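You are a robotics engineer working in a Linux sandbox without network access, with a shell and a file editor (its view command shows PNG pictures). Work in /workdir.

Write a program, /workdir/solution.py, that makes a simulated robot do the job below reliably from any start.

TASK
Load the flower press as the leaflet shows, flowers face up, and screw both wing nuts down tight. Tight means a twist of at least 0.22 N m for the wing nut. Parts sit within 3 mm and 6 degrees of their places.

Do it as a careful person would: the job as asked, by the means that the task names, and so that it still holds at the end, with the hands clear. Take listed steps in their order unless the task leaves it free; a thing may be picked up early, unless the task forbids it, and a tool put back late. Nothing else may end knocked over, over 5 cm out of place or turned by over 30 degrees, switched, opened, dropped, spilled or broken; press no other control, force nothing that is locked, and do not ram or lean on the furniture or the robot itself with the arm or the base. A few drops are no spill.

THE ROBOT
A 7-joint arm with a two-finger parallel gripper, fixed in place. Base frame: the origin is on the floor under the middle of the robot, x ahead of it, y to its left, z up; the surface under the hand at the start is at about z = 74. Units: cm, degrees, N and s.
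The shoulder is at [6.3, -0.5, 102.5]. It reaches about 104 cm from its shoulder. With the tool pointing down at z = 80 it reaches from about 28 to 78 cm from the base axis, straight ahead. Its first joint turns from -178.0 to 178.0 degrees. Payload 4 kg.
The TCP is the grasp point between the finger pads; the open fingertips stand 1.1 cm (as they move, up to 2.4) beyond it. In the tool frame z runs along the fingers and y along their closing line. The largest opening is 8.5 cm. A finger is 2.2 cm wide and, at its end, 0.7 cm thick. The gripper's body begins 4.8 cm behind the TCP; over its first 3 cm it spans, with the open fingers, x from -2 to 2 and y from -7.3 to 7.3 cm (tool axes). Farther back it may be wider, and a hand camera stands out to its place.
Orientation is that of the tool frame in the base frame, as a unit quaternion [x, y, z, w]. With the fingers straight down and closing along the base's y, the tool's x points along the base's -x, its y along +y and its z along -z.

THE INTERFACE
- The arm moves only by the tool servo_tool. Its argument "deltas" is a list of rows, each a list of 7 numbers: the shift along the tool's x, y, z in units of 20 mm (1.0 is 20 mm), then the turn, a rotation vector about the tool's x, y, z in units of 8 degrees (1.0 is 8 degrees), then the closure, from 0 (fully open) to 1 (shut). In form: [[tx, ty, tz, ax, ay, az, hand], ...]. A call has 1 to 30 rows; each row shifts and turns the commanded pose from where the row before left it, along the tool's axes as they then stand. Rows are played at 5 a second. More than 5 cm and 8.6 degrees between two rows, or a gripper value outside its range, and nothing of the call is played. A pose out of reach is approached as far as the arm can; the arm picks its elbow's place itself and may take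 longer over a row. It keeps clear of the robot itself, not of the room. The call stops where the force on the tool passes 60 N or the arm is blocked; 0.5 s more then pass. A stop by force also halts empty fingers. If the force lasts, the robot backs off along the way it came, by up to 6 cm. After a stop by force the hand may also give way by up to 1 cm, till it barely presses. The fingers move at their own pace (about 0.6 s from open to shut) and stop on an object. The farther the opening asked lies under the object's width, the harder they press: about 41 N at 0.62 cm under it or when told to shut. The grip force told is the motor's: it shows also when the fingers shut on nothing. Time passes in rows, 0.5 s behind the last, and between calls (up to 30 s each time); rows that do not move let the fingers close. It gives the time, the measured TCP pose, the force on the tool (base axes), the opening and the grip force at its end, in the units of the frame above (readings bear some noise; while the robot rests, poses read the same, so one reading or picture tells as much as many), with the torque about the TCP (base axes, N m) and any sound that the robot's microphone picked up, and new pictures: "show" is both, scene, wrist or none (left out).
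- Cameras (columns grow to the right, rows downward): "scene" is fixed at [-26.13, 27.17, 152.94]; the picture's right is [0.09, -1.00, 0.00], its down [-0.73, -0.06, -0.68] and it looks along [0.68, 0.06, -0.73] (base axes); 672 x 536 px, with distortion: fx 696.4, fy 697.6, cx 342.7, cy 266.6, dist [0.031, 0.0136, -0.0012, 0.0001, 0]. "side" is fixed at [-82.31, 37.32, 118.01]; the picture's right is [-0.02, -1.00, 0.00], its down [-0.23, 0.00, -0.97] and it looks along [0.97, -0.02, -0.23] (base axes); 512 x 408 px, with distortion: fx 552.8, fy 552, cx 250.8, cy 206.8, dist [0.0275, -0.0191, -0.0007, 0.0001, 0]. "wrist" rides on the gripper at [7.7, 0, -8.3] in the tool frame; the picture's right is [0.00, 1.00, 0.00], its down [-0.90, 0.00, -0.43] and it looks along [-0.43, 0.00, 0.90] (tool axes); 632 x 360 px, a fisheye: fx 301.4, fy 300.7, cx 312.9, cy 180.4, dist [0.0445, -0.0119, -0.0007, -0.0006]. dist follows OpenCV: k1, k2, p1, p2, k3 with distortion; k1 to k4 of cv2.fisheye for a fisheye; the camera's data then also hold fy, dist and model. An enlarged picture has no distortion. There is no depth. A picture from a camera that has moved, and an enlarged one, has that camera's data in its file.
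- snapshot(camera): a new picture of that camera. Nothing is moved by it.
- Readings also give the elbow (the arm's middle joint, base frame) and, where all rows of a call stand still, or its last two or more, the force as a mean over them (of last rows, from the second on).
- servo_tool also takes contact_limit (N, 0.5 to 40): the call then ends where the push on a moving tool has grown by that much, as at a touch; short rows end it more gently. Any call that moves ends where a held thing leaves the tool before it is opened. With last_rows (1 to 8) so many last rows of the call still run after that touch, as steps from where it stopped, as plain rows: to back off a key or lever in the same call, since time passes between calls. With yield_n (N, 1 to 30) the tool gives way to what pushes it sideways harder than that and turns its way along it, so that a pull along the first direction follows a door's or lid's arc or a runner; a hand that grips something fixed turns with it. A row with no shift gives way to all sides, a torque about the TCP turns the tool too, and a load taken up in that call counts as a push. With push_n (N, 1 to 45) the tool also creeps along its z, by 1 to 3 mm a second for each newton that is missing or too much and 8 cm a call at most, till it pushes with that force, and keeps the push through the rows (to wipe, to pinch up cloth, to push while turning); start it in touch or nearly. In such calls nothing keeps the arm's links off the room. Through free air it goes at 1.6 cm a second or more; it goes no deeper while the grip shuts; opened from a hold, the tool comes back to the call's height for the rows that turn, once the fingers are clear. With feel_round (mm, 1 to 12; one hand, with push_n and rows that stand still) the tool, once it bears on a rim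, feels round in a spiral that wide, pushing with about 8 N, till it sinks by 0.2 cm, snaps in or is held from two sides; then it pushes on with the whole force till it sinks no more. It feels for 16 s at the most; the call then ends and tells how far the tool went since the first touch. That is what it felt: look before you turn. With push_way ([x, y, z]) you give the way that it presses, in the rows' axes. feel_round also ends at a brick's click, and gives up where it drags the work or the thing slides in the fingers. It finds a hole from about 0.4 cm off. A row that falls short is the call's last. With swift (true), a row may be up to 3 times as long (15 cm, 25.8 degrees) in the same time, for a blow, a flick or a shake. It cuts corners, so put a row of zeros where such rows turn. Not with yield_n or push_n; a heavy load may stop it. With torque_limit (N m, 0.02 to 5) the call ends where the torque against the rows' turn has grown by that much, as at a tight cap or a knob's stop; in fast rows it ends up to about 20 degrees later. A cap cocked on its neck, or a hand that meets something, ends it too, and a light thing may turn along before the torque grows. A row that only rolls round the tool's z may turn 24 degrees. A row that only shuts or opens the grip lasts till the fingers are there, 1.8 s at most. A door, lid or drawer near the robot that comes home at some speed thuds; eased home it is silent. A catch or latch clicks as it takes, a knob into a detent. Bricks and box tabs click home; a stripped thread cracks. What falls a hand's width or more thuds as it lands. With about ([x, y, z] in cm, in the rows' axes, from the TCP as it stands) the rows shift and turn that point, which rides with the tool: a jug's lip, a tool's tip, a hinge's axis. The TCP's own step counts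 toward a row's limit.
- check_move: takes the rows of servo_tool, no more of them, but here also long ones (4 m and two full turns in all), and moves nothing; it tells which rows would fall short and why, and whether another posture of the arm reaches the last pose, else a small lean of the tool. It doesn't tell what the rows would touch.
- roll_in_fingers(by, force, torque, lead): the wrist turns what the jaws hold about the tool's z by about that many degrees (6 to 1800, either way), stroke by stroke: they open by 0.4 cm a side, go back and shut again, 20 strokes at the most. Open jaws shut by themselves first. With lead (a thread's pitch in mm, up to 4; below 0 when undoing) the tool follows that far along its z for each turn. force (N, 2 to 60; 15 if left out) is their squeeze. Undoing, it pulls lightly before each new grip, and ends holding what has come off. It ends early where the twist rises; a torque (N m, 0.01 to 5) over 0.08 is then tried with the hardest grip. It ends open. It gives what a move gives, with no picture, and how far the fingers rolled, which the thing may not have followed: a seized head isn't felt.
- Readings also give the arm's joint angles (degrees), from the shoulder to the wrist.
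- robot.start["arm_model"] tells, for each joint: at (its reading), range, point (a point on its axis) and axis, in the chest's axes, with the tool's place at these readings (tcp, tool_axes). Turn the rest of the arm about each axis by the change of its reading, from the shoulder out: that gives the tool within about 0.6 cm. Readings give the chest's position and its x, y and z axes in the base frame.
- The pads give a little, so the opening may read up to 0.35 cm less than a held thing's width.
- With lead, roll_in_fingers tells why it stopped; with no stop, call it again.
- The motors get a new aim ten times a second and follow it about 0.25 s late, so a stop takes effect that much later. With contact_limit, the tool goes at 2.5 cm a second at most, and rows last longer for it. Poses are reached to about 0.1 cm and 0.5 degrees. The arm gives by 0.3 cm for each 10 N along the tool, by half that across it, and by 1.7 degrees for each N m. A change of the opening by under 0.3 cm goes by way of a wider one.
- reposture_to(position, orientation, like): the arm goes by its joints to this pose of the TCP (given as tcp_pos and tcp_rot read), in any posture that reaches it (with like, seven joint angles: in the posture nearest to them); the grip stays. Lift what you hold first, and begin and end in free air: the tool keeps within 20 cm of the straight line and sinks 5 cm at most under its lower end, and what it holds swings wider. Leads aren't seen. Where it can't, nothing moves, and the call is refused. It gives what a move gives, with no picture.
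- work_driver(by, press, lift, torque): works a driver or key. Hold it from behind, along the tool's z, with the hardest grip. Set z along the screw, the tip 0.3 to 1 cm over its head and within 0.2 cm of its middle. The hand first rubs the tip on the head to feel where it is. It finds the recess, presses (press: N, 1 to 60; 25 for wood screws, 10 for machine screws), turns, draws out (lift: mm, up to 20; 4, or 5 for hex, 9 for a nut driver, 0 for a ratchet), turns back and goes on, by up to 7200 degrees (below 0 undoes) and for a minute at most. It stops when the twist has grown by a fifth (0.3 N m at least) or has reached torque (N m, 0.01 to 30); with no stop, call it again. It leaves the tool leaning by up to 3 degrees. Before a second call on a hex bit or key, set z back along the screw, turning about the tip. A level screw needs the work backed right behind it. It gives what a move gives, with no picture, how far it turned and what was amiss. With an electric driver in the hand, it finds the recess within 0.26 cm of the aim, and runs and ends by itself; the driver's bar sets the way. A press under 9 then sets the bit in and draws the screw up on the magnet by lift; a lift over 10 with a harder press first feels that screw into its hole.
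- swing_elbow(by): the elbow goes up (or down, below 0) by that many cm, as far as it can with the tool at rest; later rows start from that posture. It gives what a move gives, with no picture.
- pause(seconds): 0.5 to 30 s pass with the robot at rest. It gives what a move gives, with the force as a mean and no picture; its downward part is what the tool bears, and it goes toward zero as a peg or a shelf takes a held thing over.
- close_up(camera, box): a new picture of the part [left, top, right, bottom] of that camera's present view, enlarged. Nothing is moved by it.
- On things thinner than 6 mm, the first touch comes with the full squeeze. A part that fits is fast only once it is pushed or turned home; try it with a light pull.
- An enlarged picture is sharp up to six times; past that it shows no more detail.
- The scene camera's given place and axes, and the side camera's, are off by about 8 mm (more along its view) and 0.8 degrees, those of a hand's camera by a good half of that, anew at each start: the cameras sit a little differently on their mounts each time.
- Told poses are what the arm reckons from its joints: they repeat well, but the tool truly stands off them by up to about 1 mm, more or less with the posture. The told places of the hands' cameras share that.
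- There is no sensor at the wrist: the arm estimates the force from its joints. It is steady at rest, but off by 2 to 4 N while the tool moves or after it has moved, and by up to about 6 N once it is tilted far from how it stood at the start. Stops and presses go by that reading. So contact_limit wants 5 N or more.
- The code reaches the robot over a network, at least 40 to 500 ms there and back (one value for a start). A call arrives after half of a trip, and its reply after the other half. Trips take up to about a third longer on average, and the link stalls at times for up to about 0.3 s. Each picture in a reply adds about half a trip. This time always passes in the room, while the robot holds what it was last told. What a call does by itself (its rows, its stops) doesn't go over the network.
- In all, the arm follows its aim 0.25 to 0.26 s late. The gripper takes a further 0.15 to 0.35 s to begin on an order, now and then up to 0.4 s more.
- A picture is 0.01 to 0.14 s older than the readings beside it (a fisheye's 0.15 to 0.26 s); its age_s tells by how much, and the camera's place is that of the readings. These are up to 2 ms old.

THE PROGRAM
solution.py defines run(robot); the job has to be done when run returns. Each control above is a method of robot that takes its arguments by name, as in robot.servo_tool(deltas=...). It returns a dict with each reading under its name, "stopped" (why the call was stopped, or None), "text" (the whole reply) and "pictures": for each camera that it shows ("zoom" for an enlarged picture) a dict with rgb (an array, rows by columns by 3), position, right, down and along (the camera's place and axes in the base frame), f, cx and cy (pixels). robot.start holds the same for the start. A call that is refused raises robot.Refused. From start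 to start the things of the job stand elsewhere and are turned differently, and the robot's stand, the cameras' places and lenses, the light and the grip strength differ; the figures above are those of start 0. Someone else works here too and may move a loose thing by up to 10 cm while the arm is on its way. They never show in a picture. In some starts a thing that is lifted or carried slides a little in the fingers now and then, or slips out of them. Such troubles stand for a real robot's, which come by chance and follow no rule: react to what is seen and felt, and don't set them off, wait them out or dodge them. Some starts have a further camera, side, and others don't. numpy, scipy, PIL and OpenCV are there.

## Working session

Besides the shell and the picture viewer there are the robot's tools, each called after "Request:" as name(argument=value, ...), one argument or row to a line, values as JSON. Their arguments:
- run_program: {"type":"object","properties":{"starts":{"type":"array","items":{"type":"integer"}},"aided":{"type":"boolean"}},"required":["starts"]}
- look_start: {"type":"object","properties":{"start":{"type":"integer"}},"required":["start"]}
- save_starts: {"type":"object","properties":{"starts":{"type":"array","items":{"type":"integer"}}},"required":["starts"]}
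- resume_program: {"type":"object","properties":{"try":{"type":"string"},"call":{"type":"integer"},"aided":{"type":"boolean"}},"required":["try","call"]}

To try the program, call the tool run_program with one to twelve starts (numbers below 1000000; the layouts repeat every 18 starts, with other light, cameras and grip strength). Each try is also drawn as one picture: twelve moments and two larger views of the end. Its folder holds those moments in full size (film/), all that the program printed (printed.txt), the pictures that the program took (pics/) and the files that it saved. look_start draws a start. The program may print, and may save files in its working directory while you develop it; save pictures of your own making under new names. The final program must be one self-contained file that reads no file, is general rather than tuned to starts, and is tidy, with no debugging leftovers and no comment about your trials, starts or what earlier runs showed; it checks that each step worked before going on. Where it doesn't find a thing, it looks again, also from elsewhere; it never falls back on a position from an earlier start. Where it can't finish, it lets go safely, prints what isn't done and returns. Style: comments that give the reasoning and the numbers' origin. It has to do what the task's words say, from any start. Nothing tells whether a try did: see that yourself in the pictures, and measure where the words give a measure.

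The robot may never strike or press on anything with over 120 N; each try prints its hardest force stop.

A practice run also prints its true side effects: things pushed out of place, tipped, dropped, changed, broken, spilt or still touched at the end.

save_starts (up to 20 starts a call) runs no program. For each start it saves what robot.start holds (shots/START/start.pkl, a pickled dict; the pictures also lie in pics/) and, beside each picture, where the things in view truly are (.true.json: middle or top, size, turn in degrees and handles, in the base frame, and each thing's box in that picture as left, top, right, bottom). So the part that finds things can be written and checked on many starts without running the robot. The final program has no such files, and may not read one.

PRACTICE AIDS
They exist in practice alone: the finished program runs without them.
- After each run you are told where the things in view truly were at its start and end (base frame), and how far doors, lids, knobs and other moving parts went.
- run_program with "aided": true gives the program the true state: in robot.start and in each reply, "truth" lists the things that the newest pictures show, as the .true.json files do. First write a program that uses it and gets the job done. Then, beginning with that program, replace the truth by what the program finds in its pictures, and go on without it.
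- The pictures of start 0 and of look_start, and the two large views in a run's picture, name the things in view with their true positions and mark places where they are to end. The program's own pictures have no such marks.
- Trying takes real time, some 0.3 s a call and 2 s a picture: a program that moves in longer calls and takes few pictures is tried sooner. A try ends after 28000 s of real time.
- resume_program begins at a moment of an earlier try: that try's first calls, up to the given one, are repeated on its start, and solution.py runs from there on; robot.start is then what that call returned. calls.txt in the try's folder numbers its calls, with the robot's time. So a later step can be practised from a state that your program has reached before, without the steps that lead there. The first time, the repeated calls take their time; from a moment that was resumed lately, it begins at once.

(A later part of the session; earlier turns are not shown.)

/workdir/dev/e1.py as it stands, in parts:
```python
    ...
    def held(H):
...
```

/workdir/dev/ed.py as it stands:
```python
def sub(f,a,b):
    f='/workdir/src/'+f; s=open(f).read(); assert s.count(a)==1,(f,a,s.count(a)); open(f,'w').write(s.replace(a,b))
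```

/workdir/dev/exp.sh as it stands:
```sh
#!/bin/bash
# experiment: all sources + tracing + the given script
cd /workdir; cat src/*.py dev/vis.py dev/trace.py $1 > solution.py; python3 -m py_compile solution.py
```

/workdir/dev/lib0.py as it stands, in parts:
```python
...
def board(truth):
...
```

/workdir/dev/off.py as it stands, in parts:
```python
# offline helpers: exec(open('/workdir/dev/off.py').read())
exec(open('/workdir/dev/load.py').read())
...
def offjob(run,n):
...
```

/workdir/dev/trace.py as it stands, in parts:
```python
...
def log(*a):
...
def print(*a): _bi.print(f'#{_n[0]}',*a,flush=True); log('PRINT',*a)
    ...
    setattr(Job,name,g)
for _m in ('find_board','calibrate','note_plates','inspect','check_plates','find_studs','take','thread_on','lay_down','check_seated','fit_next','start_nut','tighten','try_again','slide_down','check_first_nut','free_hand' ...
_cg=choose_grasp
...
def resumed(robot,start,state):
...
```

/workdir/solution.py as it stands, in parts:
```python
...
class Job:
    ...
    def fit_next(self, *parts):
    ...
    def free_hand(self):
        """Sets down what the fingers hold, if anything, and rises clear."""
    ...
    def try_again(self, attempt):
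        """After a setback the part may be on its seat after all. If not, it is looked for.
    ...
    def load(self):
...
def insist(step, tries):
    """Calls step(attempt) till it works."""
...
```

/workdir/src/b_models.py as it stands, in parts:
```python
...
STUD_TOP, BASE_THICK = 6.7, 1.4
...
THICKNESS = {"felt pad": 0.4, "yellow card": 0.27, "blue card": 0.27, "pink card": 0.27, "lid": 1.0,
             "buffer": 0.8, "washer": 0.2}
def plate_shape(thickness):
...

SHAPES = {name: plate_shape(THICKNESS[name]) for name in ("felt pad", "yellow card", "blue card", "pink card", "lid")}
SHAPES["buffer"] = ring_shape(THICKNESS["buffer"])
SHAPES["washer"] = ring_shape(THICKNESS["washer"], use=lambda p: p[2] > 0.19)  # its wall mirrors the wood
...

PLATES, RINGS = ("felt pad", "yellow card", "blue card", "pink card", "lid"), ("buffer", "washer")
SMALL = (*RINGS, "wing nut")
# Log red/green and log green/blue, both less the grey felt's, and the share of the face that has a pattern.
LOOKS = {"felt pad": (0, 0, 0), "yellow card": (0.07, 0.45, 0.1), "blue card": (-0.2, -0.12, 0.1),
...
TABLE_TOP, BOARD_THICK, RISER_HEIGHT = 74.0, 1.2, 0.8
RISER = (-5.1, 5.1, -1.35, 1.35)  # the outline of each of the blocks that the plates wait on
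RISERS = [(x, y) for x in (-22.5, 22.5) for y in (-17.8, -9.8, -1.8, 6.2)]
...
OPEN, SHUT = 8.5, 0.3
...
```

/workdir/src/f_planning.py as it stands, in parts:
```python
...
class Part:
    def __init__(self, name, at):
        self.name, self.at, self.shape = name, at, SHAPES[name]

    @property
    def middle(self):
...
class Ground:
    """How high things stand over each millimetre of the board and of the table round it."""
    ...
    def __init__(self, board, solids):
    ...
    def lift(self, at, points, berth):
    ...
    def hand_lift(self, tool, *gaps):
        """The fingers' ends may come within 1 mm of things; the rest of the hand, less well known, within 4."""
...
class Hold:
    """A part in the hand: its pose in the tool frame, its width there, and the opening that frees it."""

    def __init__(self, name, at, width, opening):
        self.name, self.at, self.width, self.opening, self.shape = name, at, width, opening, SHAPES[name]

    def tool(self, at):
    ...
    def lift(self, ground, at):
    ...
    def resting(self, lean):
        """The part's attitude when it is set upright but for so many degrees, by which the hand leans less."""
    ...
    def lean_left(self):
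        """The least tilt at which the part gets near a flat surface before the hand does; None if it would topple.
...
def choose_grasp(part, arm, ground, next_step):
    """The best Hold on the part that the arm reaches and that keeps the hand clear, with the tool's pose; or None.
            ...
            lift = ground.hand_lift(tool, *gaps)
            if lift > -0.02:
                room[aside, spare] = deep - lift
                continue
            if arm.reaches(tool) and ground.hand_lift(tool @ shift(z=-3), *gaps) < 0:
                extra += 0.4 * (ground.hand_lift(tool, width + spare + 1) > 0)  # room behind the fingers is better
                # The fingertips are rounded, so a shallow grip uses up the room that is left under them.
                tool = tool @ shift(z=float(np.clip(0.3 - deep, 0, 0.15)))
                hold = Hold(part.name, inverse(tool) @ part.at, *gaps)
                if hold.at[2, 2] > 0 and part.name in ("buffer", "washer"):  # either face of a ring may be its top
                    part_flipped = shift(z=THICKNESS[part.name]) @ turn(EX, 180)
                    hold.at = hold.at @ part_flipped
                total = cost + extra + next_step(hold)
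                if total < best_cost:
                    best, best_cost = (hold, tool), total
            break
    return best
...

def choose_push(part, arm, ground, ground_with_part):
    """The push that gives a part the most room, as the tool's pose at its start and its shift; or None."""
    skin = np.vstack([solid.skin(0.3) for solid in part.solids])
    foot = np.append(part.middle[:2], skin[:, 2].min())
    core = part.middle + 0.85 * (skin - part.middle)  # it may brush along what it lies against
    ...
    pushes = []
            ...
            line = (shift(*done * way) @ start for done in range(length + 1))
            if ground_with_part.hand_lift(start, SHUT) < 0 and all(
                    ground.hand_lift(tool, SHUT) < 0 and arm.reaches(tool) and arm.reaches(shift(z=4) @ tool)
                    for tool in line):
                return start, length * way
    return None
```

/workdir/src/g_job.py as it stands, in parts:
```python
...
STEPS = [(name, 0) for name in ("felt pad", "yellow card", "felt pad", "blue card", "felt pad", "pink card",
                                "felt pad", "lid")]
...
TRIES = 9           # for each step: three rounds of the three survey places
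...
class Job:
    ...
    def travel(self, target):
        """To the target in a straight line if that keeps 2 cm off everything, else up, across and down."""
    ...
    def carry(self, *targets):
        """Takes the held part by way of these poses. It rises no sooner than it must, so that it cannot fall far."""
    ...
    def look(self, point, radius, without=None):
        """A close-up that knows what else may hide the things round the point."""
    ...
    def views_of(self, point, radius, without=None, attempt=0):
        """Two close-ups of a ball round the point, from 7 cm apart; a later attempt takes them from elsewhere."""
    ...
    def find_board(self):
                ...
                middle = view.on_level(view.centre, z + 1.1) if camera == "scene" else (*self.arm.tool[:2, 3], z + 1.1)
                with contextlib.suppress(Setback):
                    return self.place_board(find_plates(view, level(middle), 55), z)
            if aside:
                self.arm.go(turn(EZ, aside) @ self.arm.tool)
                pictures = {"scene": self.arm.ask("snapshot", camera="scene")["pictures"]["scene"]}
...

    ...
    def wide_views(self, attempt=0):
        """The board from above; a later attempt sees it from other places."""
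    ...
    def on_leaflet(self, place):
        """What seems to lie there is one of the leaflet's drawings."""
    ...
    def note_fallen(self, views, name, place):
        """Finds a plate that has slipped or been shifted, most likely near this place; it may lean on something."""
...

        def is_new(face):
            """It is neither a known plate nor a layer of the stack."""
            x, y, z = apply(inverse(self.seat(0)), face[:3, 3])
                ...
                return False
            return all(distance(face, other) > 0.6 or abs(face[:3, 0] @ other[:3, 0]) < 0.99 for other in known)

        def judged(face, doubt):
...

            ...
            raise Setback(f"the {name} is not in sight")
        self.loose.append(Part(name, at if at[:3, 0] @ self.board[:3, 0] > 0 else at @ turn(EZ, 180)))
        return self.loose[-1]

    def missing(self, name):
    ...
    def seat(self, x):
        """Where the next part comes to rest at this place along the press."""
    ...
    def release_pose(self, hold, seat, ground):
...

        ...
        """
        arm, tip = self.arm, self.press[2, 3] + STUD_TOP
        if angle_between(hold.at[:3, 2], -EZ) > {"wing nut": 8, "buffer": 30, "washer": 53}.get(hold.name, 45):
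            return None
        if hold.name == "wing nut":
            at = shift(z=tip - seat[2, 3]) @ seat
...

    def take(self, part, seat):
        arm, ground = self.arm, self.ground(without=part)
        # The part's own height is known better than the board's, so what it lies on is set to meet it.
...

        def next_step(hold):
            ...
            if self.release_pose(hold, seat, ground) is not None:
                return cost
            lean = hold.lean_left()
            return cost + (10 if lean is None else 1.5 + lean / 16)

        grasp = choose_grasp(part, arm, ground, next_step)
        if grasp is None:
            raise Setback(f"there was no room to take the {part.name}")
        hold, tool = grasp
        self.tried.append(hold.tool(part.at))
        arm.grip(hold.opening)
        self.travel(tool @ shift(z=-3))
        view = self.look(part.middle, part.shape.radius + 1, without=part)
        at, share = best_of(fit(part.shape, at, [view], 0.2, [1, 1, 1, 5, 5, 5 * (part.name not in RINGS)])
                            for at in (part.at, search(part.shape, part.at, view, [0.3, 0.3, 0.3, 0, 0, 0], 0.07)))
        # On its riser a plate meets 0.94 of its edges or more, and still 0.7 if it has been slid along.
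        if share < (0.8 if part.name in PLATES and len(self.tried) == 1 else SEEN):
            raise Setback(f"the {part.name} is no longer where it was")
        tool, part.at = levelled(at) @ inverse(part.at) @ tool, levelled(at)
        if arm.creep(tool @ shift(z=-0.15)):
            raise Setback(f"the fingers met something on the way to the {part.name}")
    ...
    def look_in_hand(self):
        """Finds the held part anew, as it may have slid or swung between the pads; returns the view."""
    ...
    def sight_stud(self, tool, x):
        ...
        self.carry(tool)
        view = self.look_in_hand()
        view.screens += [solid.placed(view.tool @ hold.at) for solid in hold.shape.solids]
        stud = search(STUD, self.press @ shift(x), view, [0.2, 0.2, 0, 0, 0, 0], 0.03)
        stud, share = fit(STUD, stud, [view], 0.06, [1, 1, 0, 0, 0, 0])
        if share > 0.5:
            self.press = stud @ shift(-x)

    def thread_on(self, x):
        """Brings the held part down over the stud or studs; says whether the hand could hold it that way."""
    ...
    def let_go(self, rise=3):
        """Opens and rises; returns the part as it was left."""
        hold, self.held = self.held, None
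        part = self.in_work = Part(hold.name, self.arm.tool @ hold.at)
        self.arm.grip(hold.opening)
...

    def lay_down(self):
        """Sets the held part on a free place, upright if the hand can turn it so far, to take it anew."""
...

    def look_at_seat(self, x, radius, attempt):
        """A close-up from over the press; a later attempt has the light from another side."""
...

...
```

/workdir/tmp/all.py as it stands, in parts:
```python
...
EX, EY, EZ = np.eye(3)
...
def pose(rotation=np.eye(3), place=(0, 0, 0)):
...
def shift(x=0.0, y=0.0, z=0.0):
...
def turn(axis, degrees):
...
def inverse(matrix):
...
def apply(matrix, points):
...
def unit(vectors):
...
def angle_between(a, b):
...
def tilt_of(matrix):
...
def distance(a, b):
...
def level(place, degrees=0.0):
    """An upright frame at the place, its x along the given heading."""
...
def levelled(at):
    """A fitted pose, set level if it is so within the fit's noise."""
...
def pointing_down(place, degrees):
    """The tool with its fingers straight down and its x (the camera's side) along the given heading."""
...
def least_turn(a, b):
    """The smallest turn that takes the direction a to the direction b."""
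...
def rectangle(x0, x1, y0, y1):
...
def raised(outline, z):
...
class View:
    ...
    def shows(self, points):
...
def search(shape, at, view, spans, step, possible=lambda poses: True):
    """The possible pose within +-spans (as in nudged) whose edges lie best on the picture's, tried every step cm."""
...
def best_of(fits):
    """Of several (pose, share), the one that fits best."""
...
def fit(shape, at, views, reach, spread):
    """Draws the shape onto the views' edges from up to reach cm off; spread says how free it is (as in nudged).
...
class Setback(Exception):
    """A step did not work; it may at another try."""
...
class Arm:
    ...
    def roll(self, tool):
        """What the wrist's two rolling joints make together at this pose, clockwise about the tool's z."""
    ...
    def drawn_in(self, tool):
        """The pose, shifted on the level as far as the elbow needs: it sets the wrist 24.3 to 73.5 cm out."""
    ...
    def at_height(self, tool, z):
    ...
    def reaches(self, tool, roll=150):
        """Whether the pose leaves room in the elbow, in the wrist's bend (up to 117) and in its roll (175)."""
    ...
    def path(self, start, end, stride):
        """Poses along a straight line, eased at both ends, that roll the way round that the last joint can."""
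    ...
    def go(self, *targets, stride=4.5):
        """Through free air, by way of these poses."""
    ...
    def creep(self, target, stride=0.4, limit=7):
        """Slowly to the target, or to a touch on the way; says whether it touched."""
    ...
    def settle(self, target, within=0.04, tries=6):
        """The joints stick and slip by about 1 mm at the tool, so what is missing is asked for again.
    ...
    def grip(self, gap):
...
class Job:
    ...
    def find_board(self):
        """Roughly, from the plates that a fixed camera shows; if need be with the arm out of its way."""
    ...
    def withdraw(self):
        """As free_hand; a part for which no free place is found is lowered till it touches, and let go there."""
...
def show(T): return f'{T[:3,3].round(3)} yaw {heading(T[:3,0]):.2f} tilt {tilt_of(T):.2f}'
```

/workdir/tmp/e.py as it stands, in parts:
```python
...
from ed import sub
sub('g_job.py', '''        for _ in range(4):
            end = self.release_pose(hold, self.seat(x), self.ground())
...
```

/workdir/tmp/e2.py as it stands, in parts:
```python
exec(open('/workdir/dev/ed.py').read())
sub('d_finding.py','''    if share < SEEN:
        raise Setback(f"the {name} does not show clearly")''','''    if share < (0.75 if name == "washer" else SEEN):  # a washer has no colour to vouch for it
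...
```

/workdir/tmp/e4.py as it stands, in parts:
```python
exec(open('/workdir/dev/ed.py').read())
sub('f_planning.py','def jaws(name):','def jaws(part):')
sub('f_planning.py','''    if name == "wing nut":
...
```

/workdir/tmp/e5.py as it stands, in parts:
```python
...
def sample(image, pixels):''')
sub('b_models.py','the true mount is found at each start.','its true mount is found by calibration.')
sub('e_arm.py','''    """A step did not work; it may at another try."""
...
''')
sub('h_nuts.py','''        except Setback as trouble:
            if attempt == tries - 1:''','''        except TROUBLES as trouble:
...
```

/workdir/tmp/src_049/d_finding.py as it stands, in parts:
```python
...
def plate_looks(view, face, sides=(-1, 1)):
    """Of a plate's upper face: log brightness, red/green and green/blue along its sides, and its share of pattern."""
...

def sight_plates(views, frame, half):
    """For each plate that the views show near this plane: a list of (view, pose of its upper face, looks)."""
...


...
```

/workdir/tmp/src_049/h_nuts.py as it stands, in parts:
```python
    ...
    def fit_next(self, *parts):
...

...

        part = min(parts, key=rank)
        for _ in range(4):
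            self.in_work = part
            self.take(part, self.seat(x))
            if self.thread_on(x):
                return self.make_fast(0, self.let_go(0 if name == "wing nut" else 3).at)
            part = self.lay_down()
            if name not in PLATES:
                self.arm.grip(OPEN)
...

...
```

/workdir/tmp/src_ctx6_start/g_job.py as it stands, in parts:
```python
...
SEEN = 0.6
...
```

```bash
cd /workdir; python3 - <<'EOF'
import sys; sys.path.insert(0,'/workdir/dev')
from ed import sub
F,G,H='f_planning.py','g_job.py','h_nuts.py'
sub(F,'''    def __init__(self, name, at):
        self.name, self.at, self.shape = name, at, SHAPES[name]
''','''    def __init__(self, name, at, face_down=False):
        self.name, self.at, self.shape, self.face_down = name, at, SHAPES[name], face_down
''')
sub(F,'''    def __init__(self, name, at, width, opening):
        self.name, self.at, self.width, self.opening, self.shape = name, at, width, opening, SHAPES[name]
''','''    def __init__(self, part, tool, width, opening):
        self.name, self.shape, self.face_down = part.name, part.shape, part.face_down
        self.at, self.width, self.opening = inverse(tool) @ part.at, width, opening
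''')
sub(F,"hold = Hold(part.name, inverse(tool) @ part.at, *gaps)","hold = Hold(part, tool, *gaps)")
sub(F,'''def choose_push(part, arm, ground, ground_with_part):
    """The push that gives a part the most room, as the tool's pose at its start and its shift; or None."""
    skin = np.vstack([solid.skin(0.3) for solid in part.solids])
''','''def choose_push(part, arm, ground):
    """The push that gives a part the most room, as the tool's pose at its start and its shift; or None."""
    skin, itself = np.vstack([solid.skin(0.3) for solid in part.solids]), Ground(inverse(ground.to_board), part.solids)
''')
sub(F,'''            if ground_with_part.hand_lift(start, SHUT) < 0 and all(
                    ground.hand_lift(tool, SHUT) < 0 and arm.reaches(tool) and arm.reaches(shift(z=4) @ tool)
                    for tool in line):
''','''            if all(ground.hand_lift(tool, SHUT) < 0 and arm.reaches(tool) and arm.reaches(shift(z=4) @ tool)
                   for tool in line) and itself.hand_lift(start, SHUT) < 0:
''')
# face-down
sub(G,'''            return all(distance(face, other) > 0.6 or abs(face[:3, 0] @ other[:3, 0]) < 0.99 for other in known)
''','''            return not self.on_leaflet(face[:3, 3]) and all(
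                distance(face, other) > 0.6 or abs(face[:3, 0] @ other[:3, 0]) < 0.99 for other in known)
''')
sub(G,'''        """It is neither a known plate nor a layer of the stack."""''','''        """It is no known plate, no layer of the stack and no drawing."""''')
sub(G,'''        self.loose.append(Part(name, at if at[:3, 0] @ self.board[:3, 0] > 0 else at @ turn(EZ, 180)))
        return self.loose[-1]
''','''        at = at if at[:3, 0] @ self.board[:3, 0] > 0 else at @ turn(EZ, 180)
        self.loose.append(Part(name, at, name in CARDS and is_plain(views, at @ shift(z=THICKNESS[name]))))
        return self.loose[-1]
''')
sub('d_finding.py','''def sight_plates(''','''def is_plain(views, face):
    """Whether a card's face has no flowers. They give a share of 0.07 or more, the plain back 0.03 at most."""
    views = [view for view in views if view.shows(apply(face, raised(rectangle(-4, 4, -1.4, 1.4), 0))).all()]
    views.sort(key=lambda view: angle_between(view.eye - face[:3, 3], face[:3, 2]))
    return bool(views) and np.median([plate_looks(view, face)[3] for view in views[:3]]) < 0.05


def sight_plates(''')
sub('b_models.py','''SHAPES = {name: plate_shape(THICKNESS[name]) for name in ("felt pad", "yellow card", "blue card", "pink card", "lid")}
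''','''CARDS, RINGS = ("yellow card", "blue card", "pink card"), ("buffer", "washer")
PLATES, SMALL = ("felt pad", *CARDS, "lid"), (*RINGS, "wing nut")
SHAPES = {name: plate_shape(THICKNESS[name]) for name in PLATES}
''')
sub('b_models.py','''PLATES, RINGS = ("felt pad", "yellow card", "blue card", "pink card", "lid"), ("buffer", "washer")
SMALL = (*RINGS, "wing nut")
''','')
sub(G,'''        if angle_between(hold.at[:3, 2], -EZ) > {"wing nut": 8, "buffer": 30, "washer": 53}.get(hold.name, 45):
            return None
''','''        steepest = {"wing nut": 8, "buffer": 30, "washer": 53}.get(hold.name, 45)
        if hold.face_down or angle_between(hold.at[:3, 2], -EZ) > steepest:
            return None
''')
sub(G,'''                return cost
            lean = hold.lean_left()
''','''                return cost
            if hold.face_down:
                return cost + 8 * (self.tipping_pose(hold, ground) is None)
            lean = hold.lean_left()
''')
sub(G,'''        if grasp is None:
            raise Setback(f"there was no room to take the {part.name}")
''','''        if grasp is None:
            self.shove(part, ground)
            raise Setback(f"there was no room to take the {part.name}")
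''')
sub(G,'''        view = self.look(part.middle, part.shape.radius + 1, without=part)
        at, share = best_of(fit(part.shape, at, [view], 0.2, [1, 1, 1, 5, 5, 5 * (part.name not in RINGS)])
                            for at in (part.at, search(part.shape, part.at, view, [0.3, 0.3, 0.3, 0, 0, 0], 0.07)))
        # On its riser a plate meets 0.94 of its edges or more, and still 0.7 if it has been slid along.
        if share < (0.8 if part.name in PLATES and len(self.tried) == 1 else SEEN):
            raise Setback(f"the {part.name} is no longer where it was")
        tool, part.at = levelled(at) @ inverse(part.at) @ tool, levelled(at)
''','''        view = self.look(part.middle, part.shape.radius + 1, without=part)
        # On its riser a plate meets 0.94 of its edges or more, and still 0.7 if it has been slid along.
        tool = self.find_again(part, [view], 0.8 if part.name in PLATES and len(self.tried) == 1 else SEEN) @ tool
''')
sub(G,'''    def take(self, part, seat):
''','''    def tipping_pose(self, hold, ground):
        """The tool's pose that stands a card on a free riser at the least slant, its other face up; or None.

        The hand has to hold it at one end and to lean away from the other. By leaning the opposite way it then
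        turns the card well past the vertical.
        """
        along, across, _ = hold.at[2, :3]
        free_end = hold.at @ shift(7.5 * np.sign(along)) @ turn(EY if along > 0 else EX, 180)  # its x toward the hand
        if abs(along) < 0.6 or abs(across) > 0.1 or np.linalg.norm(free_end[:3, 3]) < 13:
            return None
        places = self.free_places(hold, ground)
        for slant, place in itertools.product(range(45, 76, 5), places):
            tool = place @ shift(RISER[0] + 0.8, 0, 0.1) @ turn(EY, -slant) @ inverse(free_end)
            if ground.hand_lift(tool, hold.opening) < -1 and all(self.arm.reaches(shift(z=z) @ tool) for z in (0, 6)):
                return tool
        return None

    def free_places(self, hold, ground):
        """Where the held part can be set down: a plate on a riser, a small part in the board's near middle."""
        if hold.name in PLATES:
            places = [self.board @ level((x, y, RISER_HEIGHT), way) for x, y in RISERS for way in (0, 180)]
            return [place for place in places if ground.lift(place, hold.shape.corners * (1, 1, 0), 0.8) < 0.1]
        places = [self.board @ shift(x, y) for x in range(-12, 13, 2) for y in range(-18, 3, 2)]
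        return [place for place in places if ground.lift(place, np.zeros((1, 3)), 2.8) < 0.1]

    @staticmethod
    def find_again(part, views, least=SEEN):
        """Betters a loose part's pose by close-ups; returns the step from the old pose to the new."""
        at, share = best_of(fit(part.shape, at, [view], 0.2, [1, 1, 1, 5, 5, 5 * (part.name not in RINGS)])
                            for view in views
                            for at in (part.at, search(part.shape, part.at, view, [0.3, 0.3, 0.3, 0, 0, 0], 0.07)))
        if share < least:
            raise Setback(f"the {part.name} is no longer where it was")
        step, part.at = levelled(at) @ inverse(part.at), levelled(at)
        return step

    def shove(self, part, ground):
        """Pushes a part with the shut fingers to where it has more room. It may turn, so it has to be found anew."""
        arm = self.arm
        arm.grip(OPEN)
        self.find_again(part, self.views_of(part.middle, part.shape.radius + 1.5, without=part))
        push = choose_push(part, arm, ground)
        if push is None:
            return
        start, step = push
        arm.grip(SHUT)
        self.travel(shift(z=4) @ start)
        if arm.creep(shift(z=0.15) @ start):
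            raise Setback(f"the fingers met something behind the {part.name}")
        arm.settle(shift(z=-0.1) @ start)  # the fingertips graze the ground, or they would pass over a washer
        arm.creep(shift(*step) @ arm.tool)
        part.at = shift(*(arm.tool - start)[:2, 3]) @ part.at
        back = shift(*-0.4 * unit(step), 0.2) @ arm.tool
        arm.go(back, shift(z=3.8) @ back, stride=1)

    def take(self, part, seat):
''')
sub(G,"part = self.in_work = Part(hold.name, self.arm.tool @ hold.at)","part = self.in_work = Part(hold.name, self.arm.tool @ hold.at, hold.face_down)")
s=open('/workdir/src/'+G).read()
a=s.index('    def lay_down(self):'); b=s.index('    def look_at_seat')
s=s[:a]+'''    def lay_down(self, slowly_from=2):
        """Sets the held part on a free place, upright if the hand can turn it so far, to take it anew."""
        arm, hold, ground = self.arm, self.held, self.ground()
        if hold.name in PLATES:  # let go at a slant on a riser's edge, it tips down onto the riser
            ways, support = [hold.resting(lean) for lean in range(0, 49, 8)], raised(rectangle(*RISER), 0)
        else:
            lean, support = hold.lean_left(), hold.shape.corners
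            if lean is None:
                # It stays as it hangs under upright fingers, closing toward the robot: the hand can then lean
                # along the board, where it has the most room.
                ways = [pointing_down((0, 0, 0), way) @ pose(hold.at[:3, :3]) for way in (0, 180)]
            else:
                ways = [turn(EZ, way) @ hold.resting(lean) for way in range(0, 360, 30)]
        options = []
        for place, way in itertools.product(self.free_places(hold, ground), ways):
            at = place @ shift(z=0.05 - apply(way, support)[:, 2].min()) @ way
            rise, tool = max(0.0, hold.lift(ground, at)), hold.tool(at)
            if rise < hold.drop + 0.1 and arm.reaches(tool, 135) and arm.reaches(shift(z=6) @ tool, 135):
                cost = (distance(place, self.board @ shift(y=-13)) / 20 + abs(arm.roll(tool)) / 150 + 3 * rise
                        + tilt_of(way) / 5 + angle_between(place[:3, 0], self.board[:3, 0]) / 60)
                options.append((cost, shift(z=rise) @ tool, place))
        if not options:
            raise Setback(f"no free place for the {hold.name}")
        _, tool, place = min(options, key=lambda option: option[0])
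        self.carry(arm.drawn_in(shift(z=slowly_from) @ tool))
        part = self.set_down(tool)
        if hold.name in PLATES:
            part.at = place
        return part

    def set_down(self, tool):
        """Lets go at this pose, or at a touch on the way; leaves along the fingers, as one may be under the part."""
        arm = self.arm
        if not arm.creep(tool):
            arm.settle(tool)
        part = self.let_go(0)
        arm.go(arm.drawn_in(arm.tool @ shift(z=-3)), stride=1)
        return part

    def turn_over(self):
        """Lets the held card tip onto a riser with its other face up; says whether the hand could do that."""
        arm, tool = self.arm, self.tipping_pose(self.held, self.ground())
        if tool is not None:
            upright = shift(*arm.tool[:3, 3]) @ least_turn(arm.tool[:3, 2], -EZ) @ pose(arm.tool[:3, :3])
            self.carry(arm.drawn_in(upright), shift(z=3) @ tool)
            self.set_down(tool)
        return tool is not None

'''+s[b:]
open('/workdir/src/'+G,'w').write(s)
sub(H,'''        for _ in range(4):
            self.in_work = part
            self.take(part, self.seat(x))
''','''        for _ in range(4):
            self.in_work = part
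            self.take(part, self.seat(x))
            if part.face_down and self.turn_over():
                part = self.note_fallen(self.wide_views(), name, self.in_work.middle)
                continue
''')
sub(H,'''            with contextlib.suppress(Setback):
                self.look_in_hand()
            self.lay_down()
''','''            try:
                self.look_in_hand()
                slowly_from = 2
            except Setback:  # it may have swung, and hang down by all its length
                slowly_from = 2 * self.held.shape.radius
                arm.go(arm.at_height(arm.tool, self.board[2, 3] + STUD_TOP + slowly_from), stride=1.5)
            self.lay_down(slowly_from)
''')
EOF
awk 'length>120{print FILENAME": "FNR}' src/*.py; dev/exp.sh; grep -n "Hold(" src/*.py dev/*.py | head
cat > tmp/t4.py <<'EOF'
exec(open('/workdir/dev/off.py').read())
import sys
runs={}
for f in sorted(glob.glob('/workdir/runs/04[69]_*')): runs.setdefault(int(f.split('start')[1])%18,f.split('/')[-1])
for k in sorted(runs)[int(sys.argv[1])::6]:
    run=runs[k]; ns=sorted(int(f.split('_')[-1][:-4]) for f in glob.glob(f'/workdir/runs/{run}/state_*'))
    for n in ns:
        J=offjob(run,n)
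        if len(J.fitted)==1: break
    rel=lambda T: show(inverse(J.board)@T)
    part=[p for p in J.loose if p.name=='yellow card'][0]; part.face_down=True
    g=J.ground(part); t=time.time()
    r=choose_grasp(part,J.arm,g,lambda h:8*(J.tipping_pose(h,g) is None))
    T=J.tipping_pose(r[0],g)
    print(k,'grasp',rel(r[1]),'hold',r[0].at[:3,3].round(1),'| tip',None if T is None else (rel(T),'card tilt',round(tilt_of(T@r[0].at)),'roll',round(J.arm.roll(T))),round(time.time()-t),flush=True)
EOF
(python3 tmp/t4.py 0 & python3 tmp/t4.py 3; wait) 2>&1 | sed -e 's/  */ /g'
```

```text
src/f_planning.py:193:                hold = Hold(part, tool, *gaps)
0 grasp [28.083 -9.789 2.364] yaw 0.02 tilt 138.00 hold [-3.1 -0. 4.9] | tip ('[-19.885 -1.8 12.112] yaw -180.00 tilt 107.00', 'card tilt', 115, 'roll', -79) 6
3 grasp [16.883 -9.8 2.329] yaw -179.98 tilt 138.00 hold [-3.1 0. 4.9] | tip ('[-18.934 -1.8 11.467] yaw -180.00 tilt 102.00', 'card tilt', 120, 'roll', -65) 6
6 grasp [16.886 -9.802 2.339] yaw 0.04 tilt 138.00 hold [ 3.1 -0. 4.9] | tip ('[18.934 -9.8 11.467] yaw 180.00 tilt 102.00', 'card tilt', 120, 'roll', -104) 5
9 grasp [16.928 -9.801 2.333] yaw -179.98 tilt 138.00 hold [-3.1 0. 4.9] | tip ('[16.468 -9.8 9.071] yaw 180.00 tilt 87.00', 'card tilt', 135, 'roll', 77) 6
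12 grasp [16.506 -9.794 2.331] yaw 180.00 tilt 138.00 hold [-3.5 0. 5.1] | tip ('[-19.796 -1.8 12.505] yaw 180.00 tilt 107.00', 'card tilt', 115, 'roll', -75) 5
15 grasp [28.491 -9.795 2.346] yaw -0.03 tilt 138.00 hold [-3.5 0. 5.1] | tip ('[-19.796 -1.8 12.505] yaw -180.00 tilt 107.00', 'card tilt', 115, 'roll', -79) 5
```

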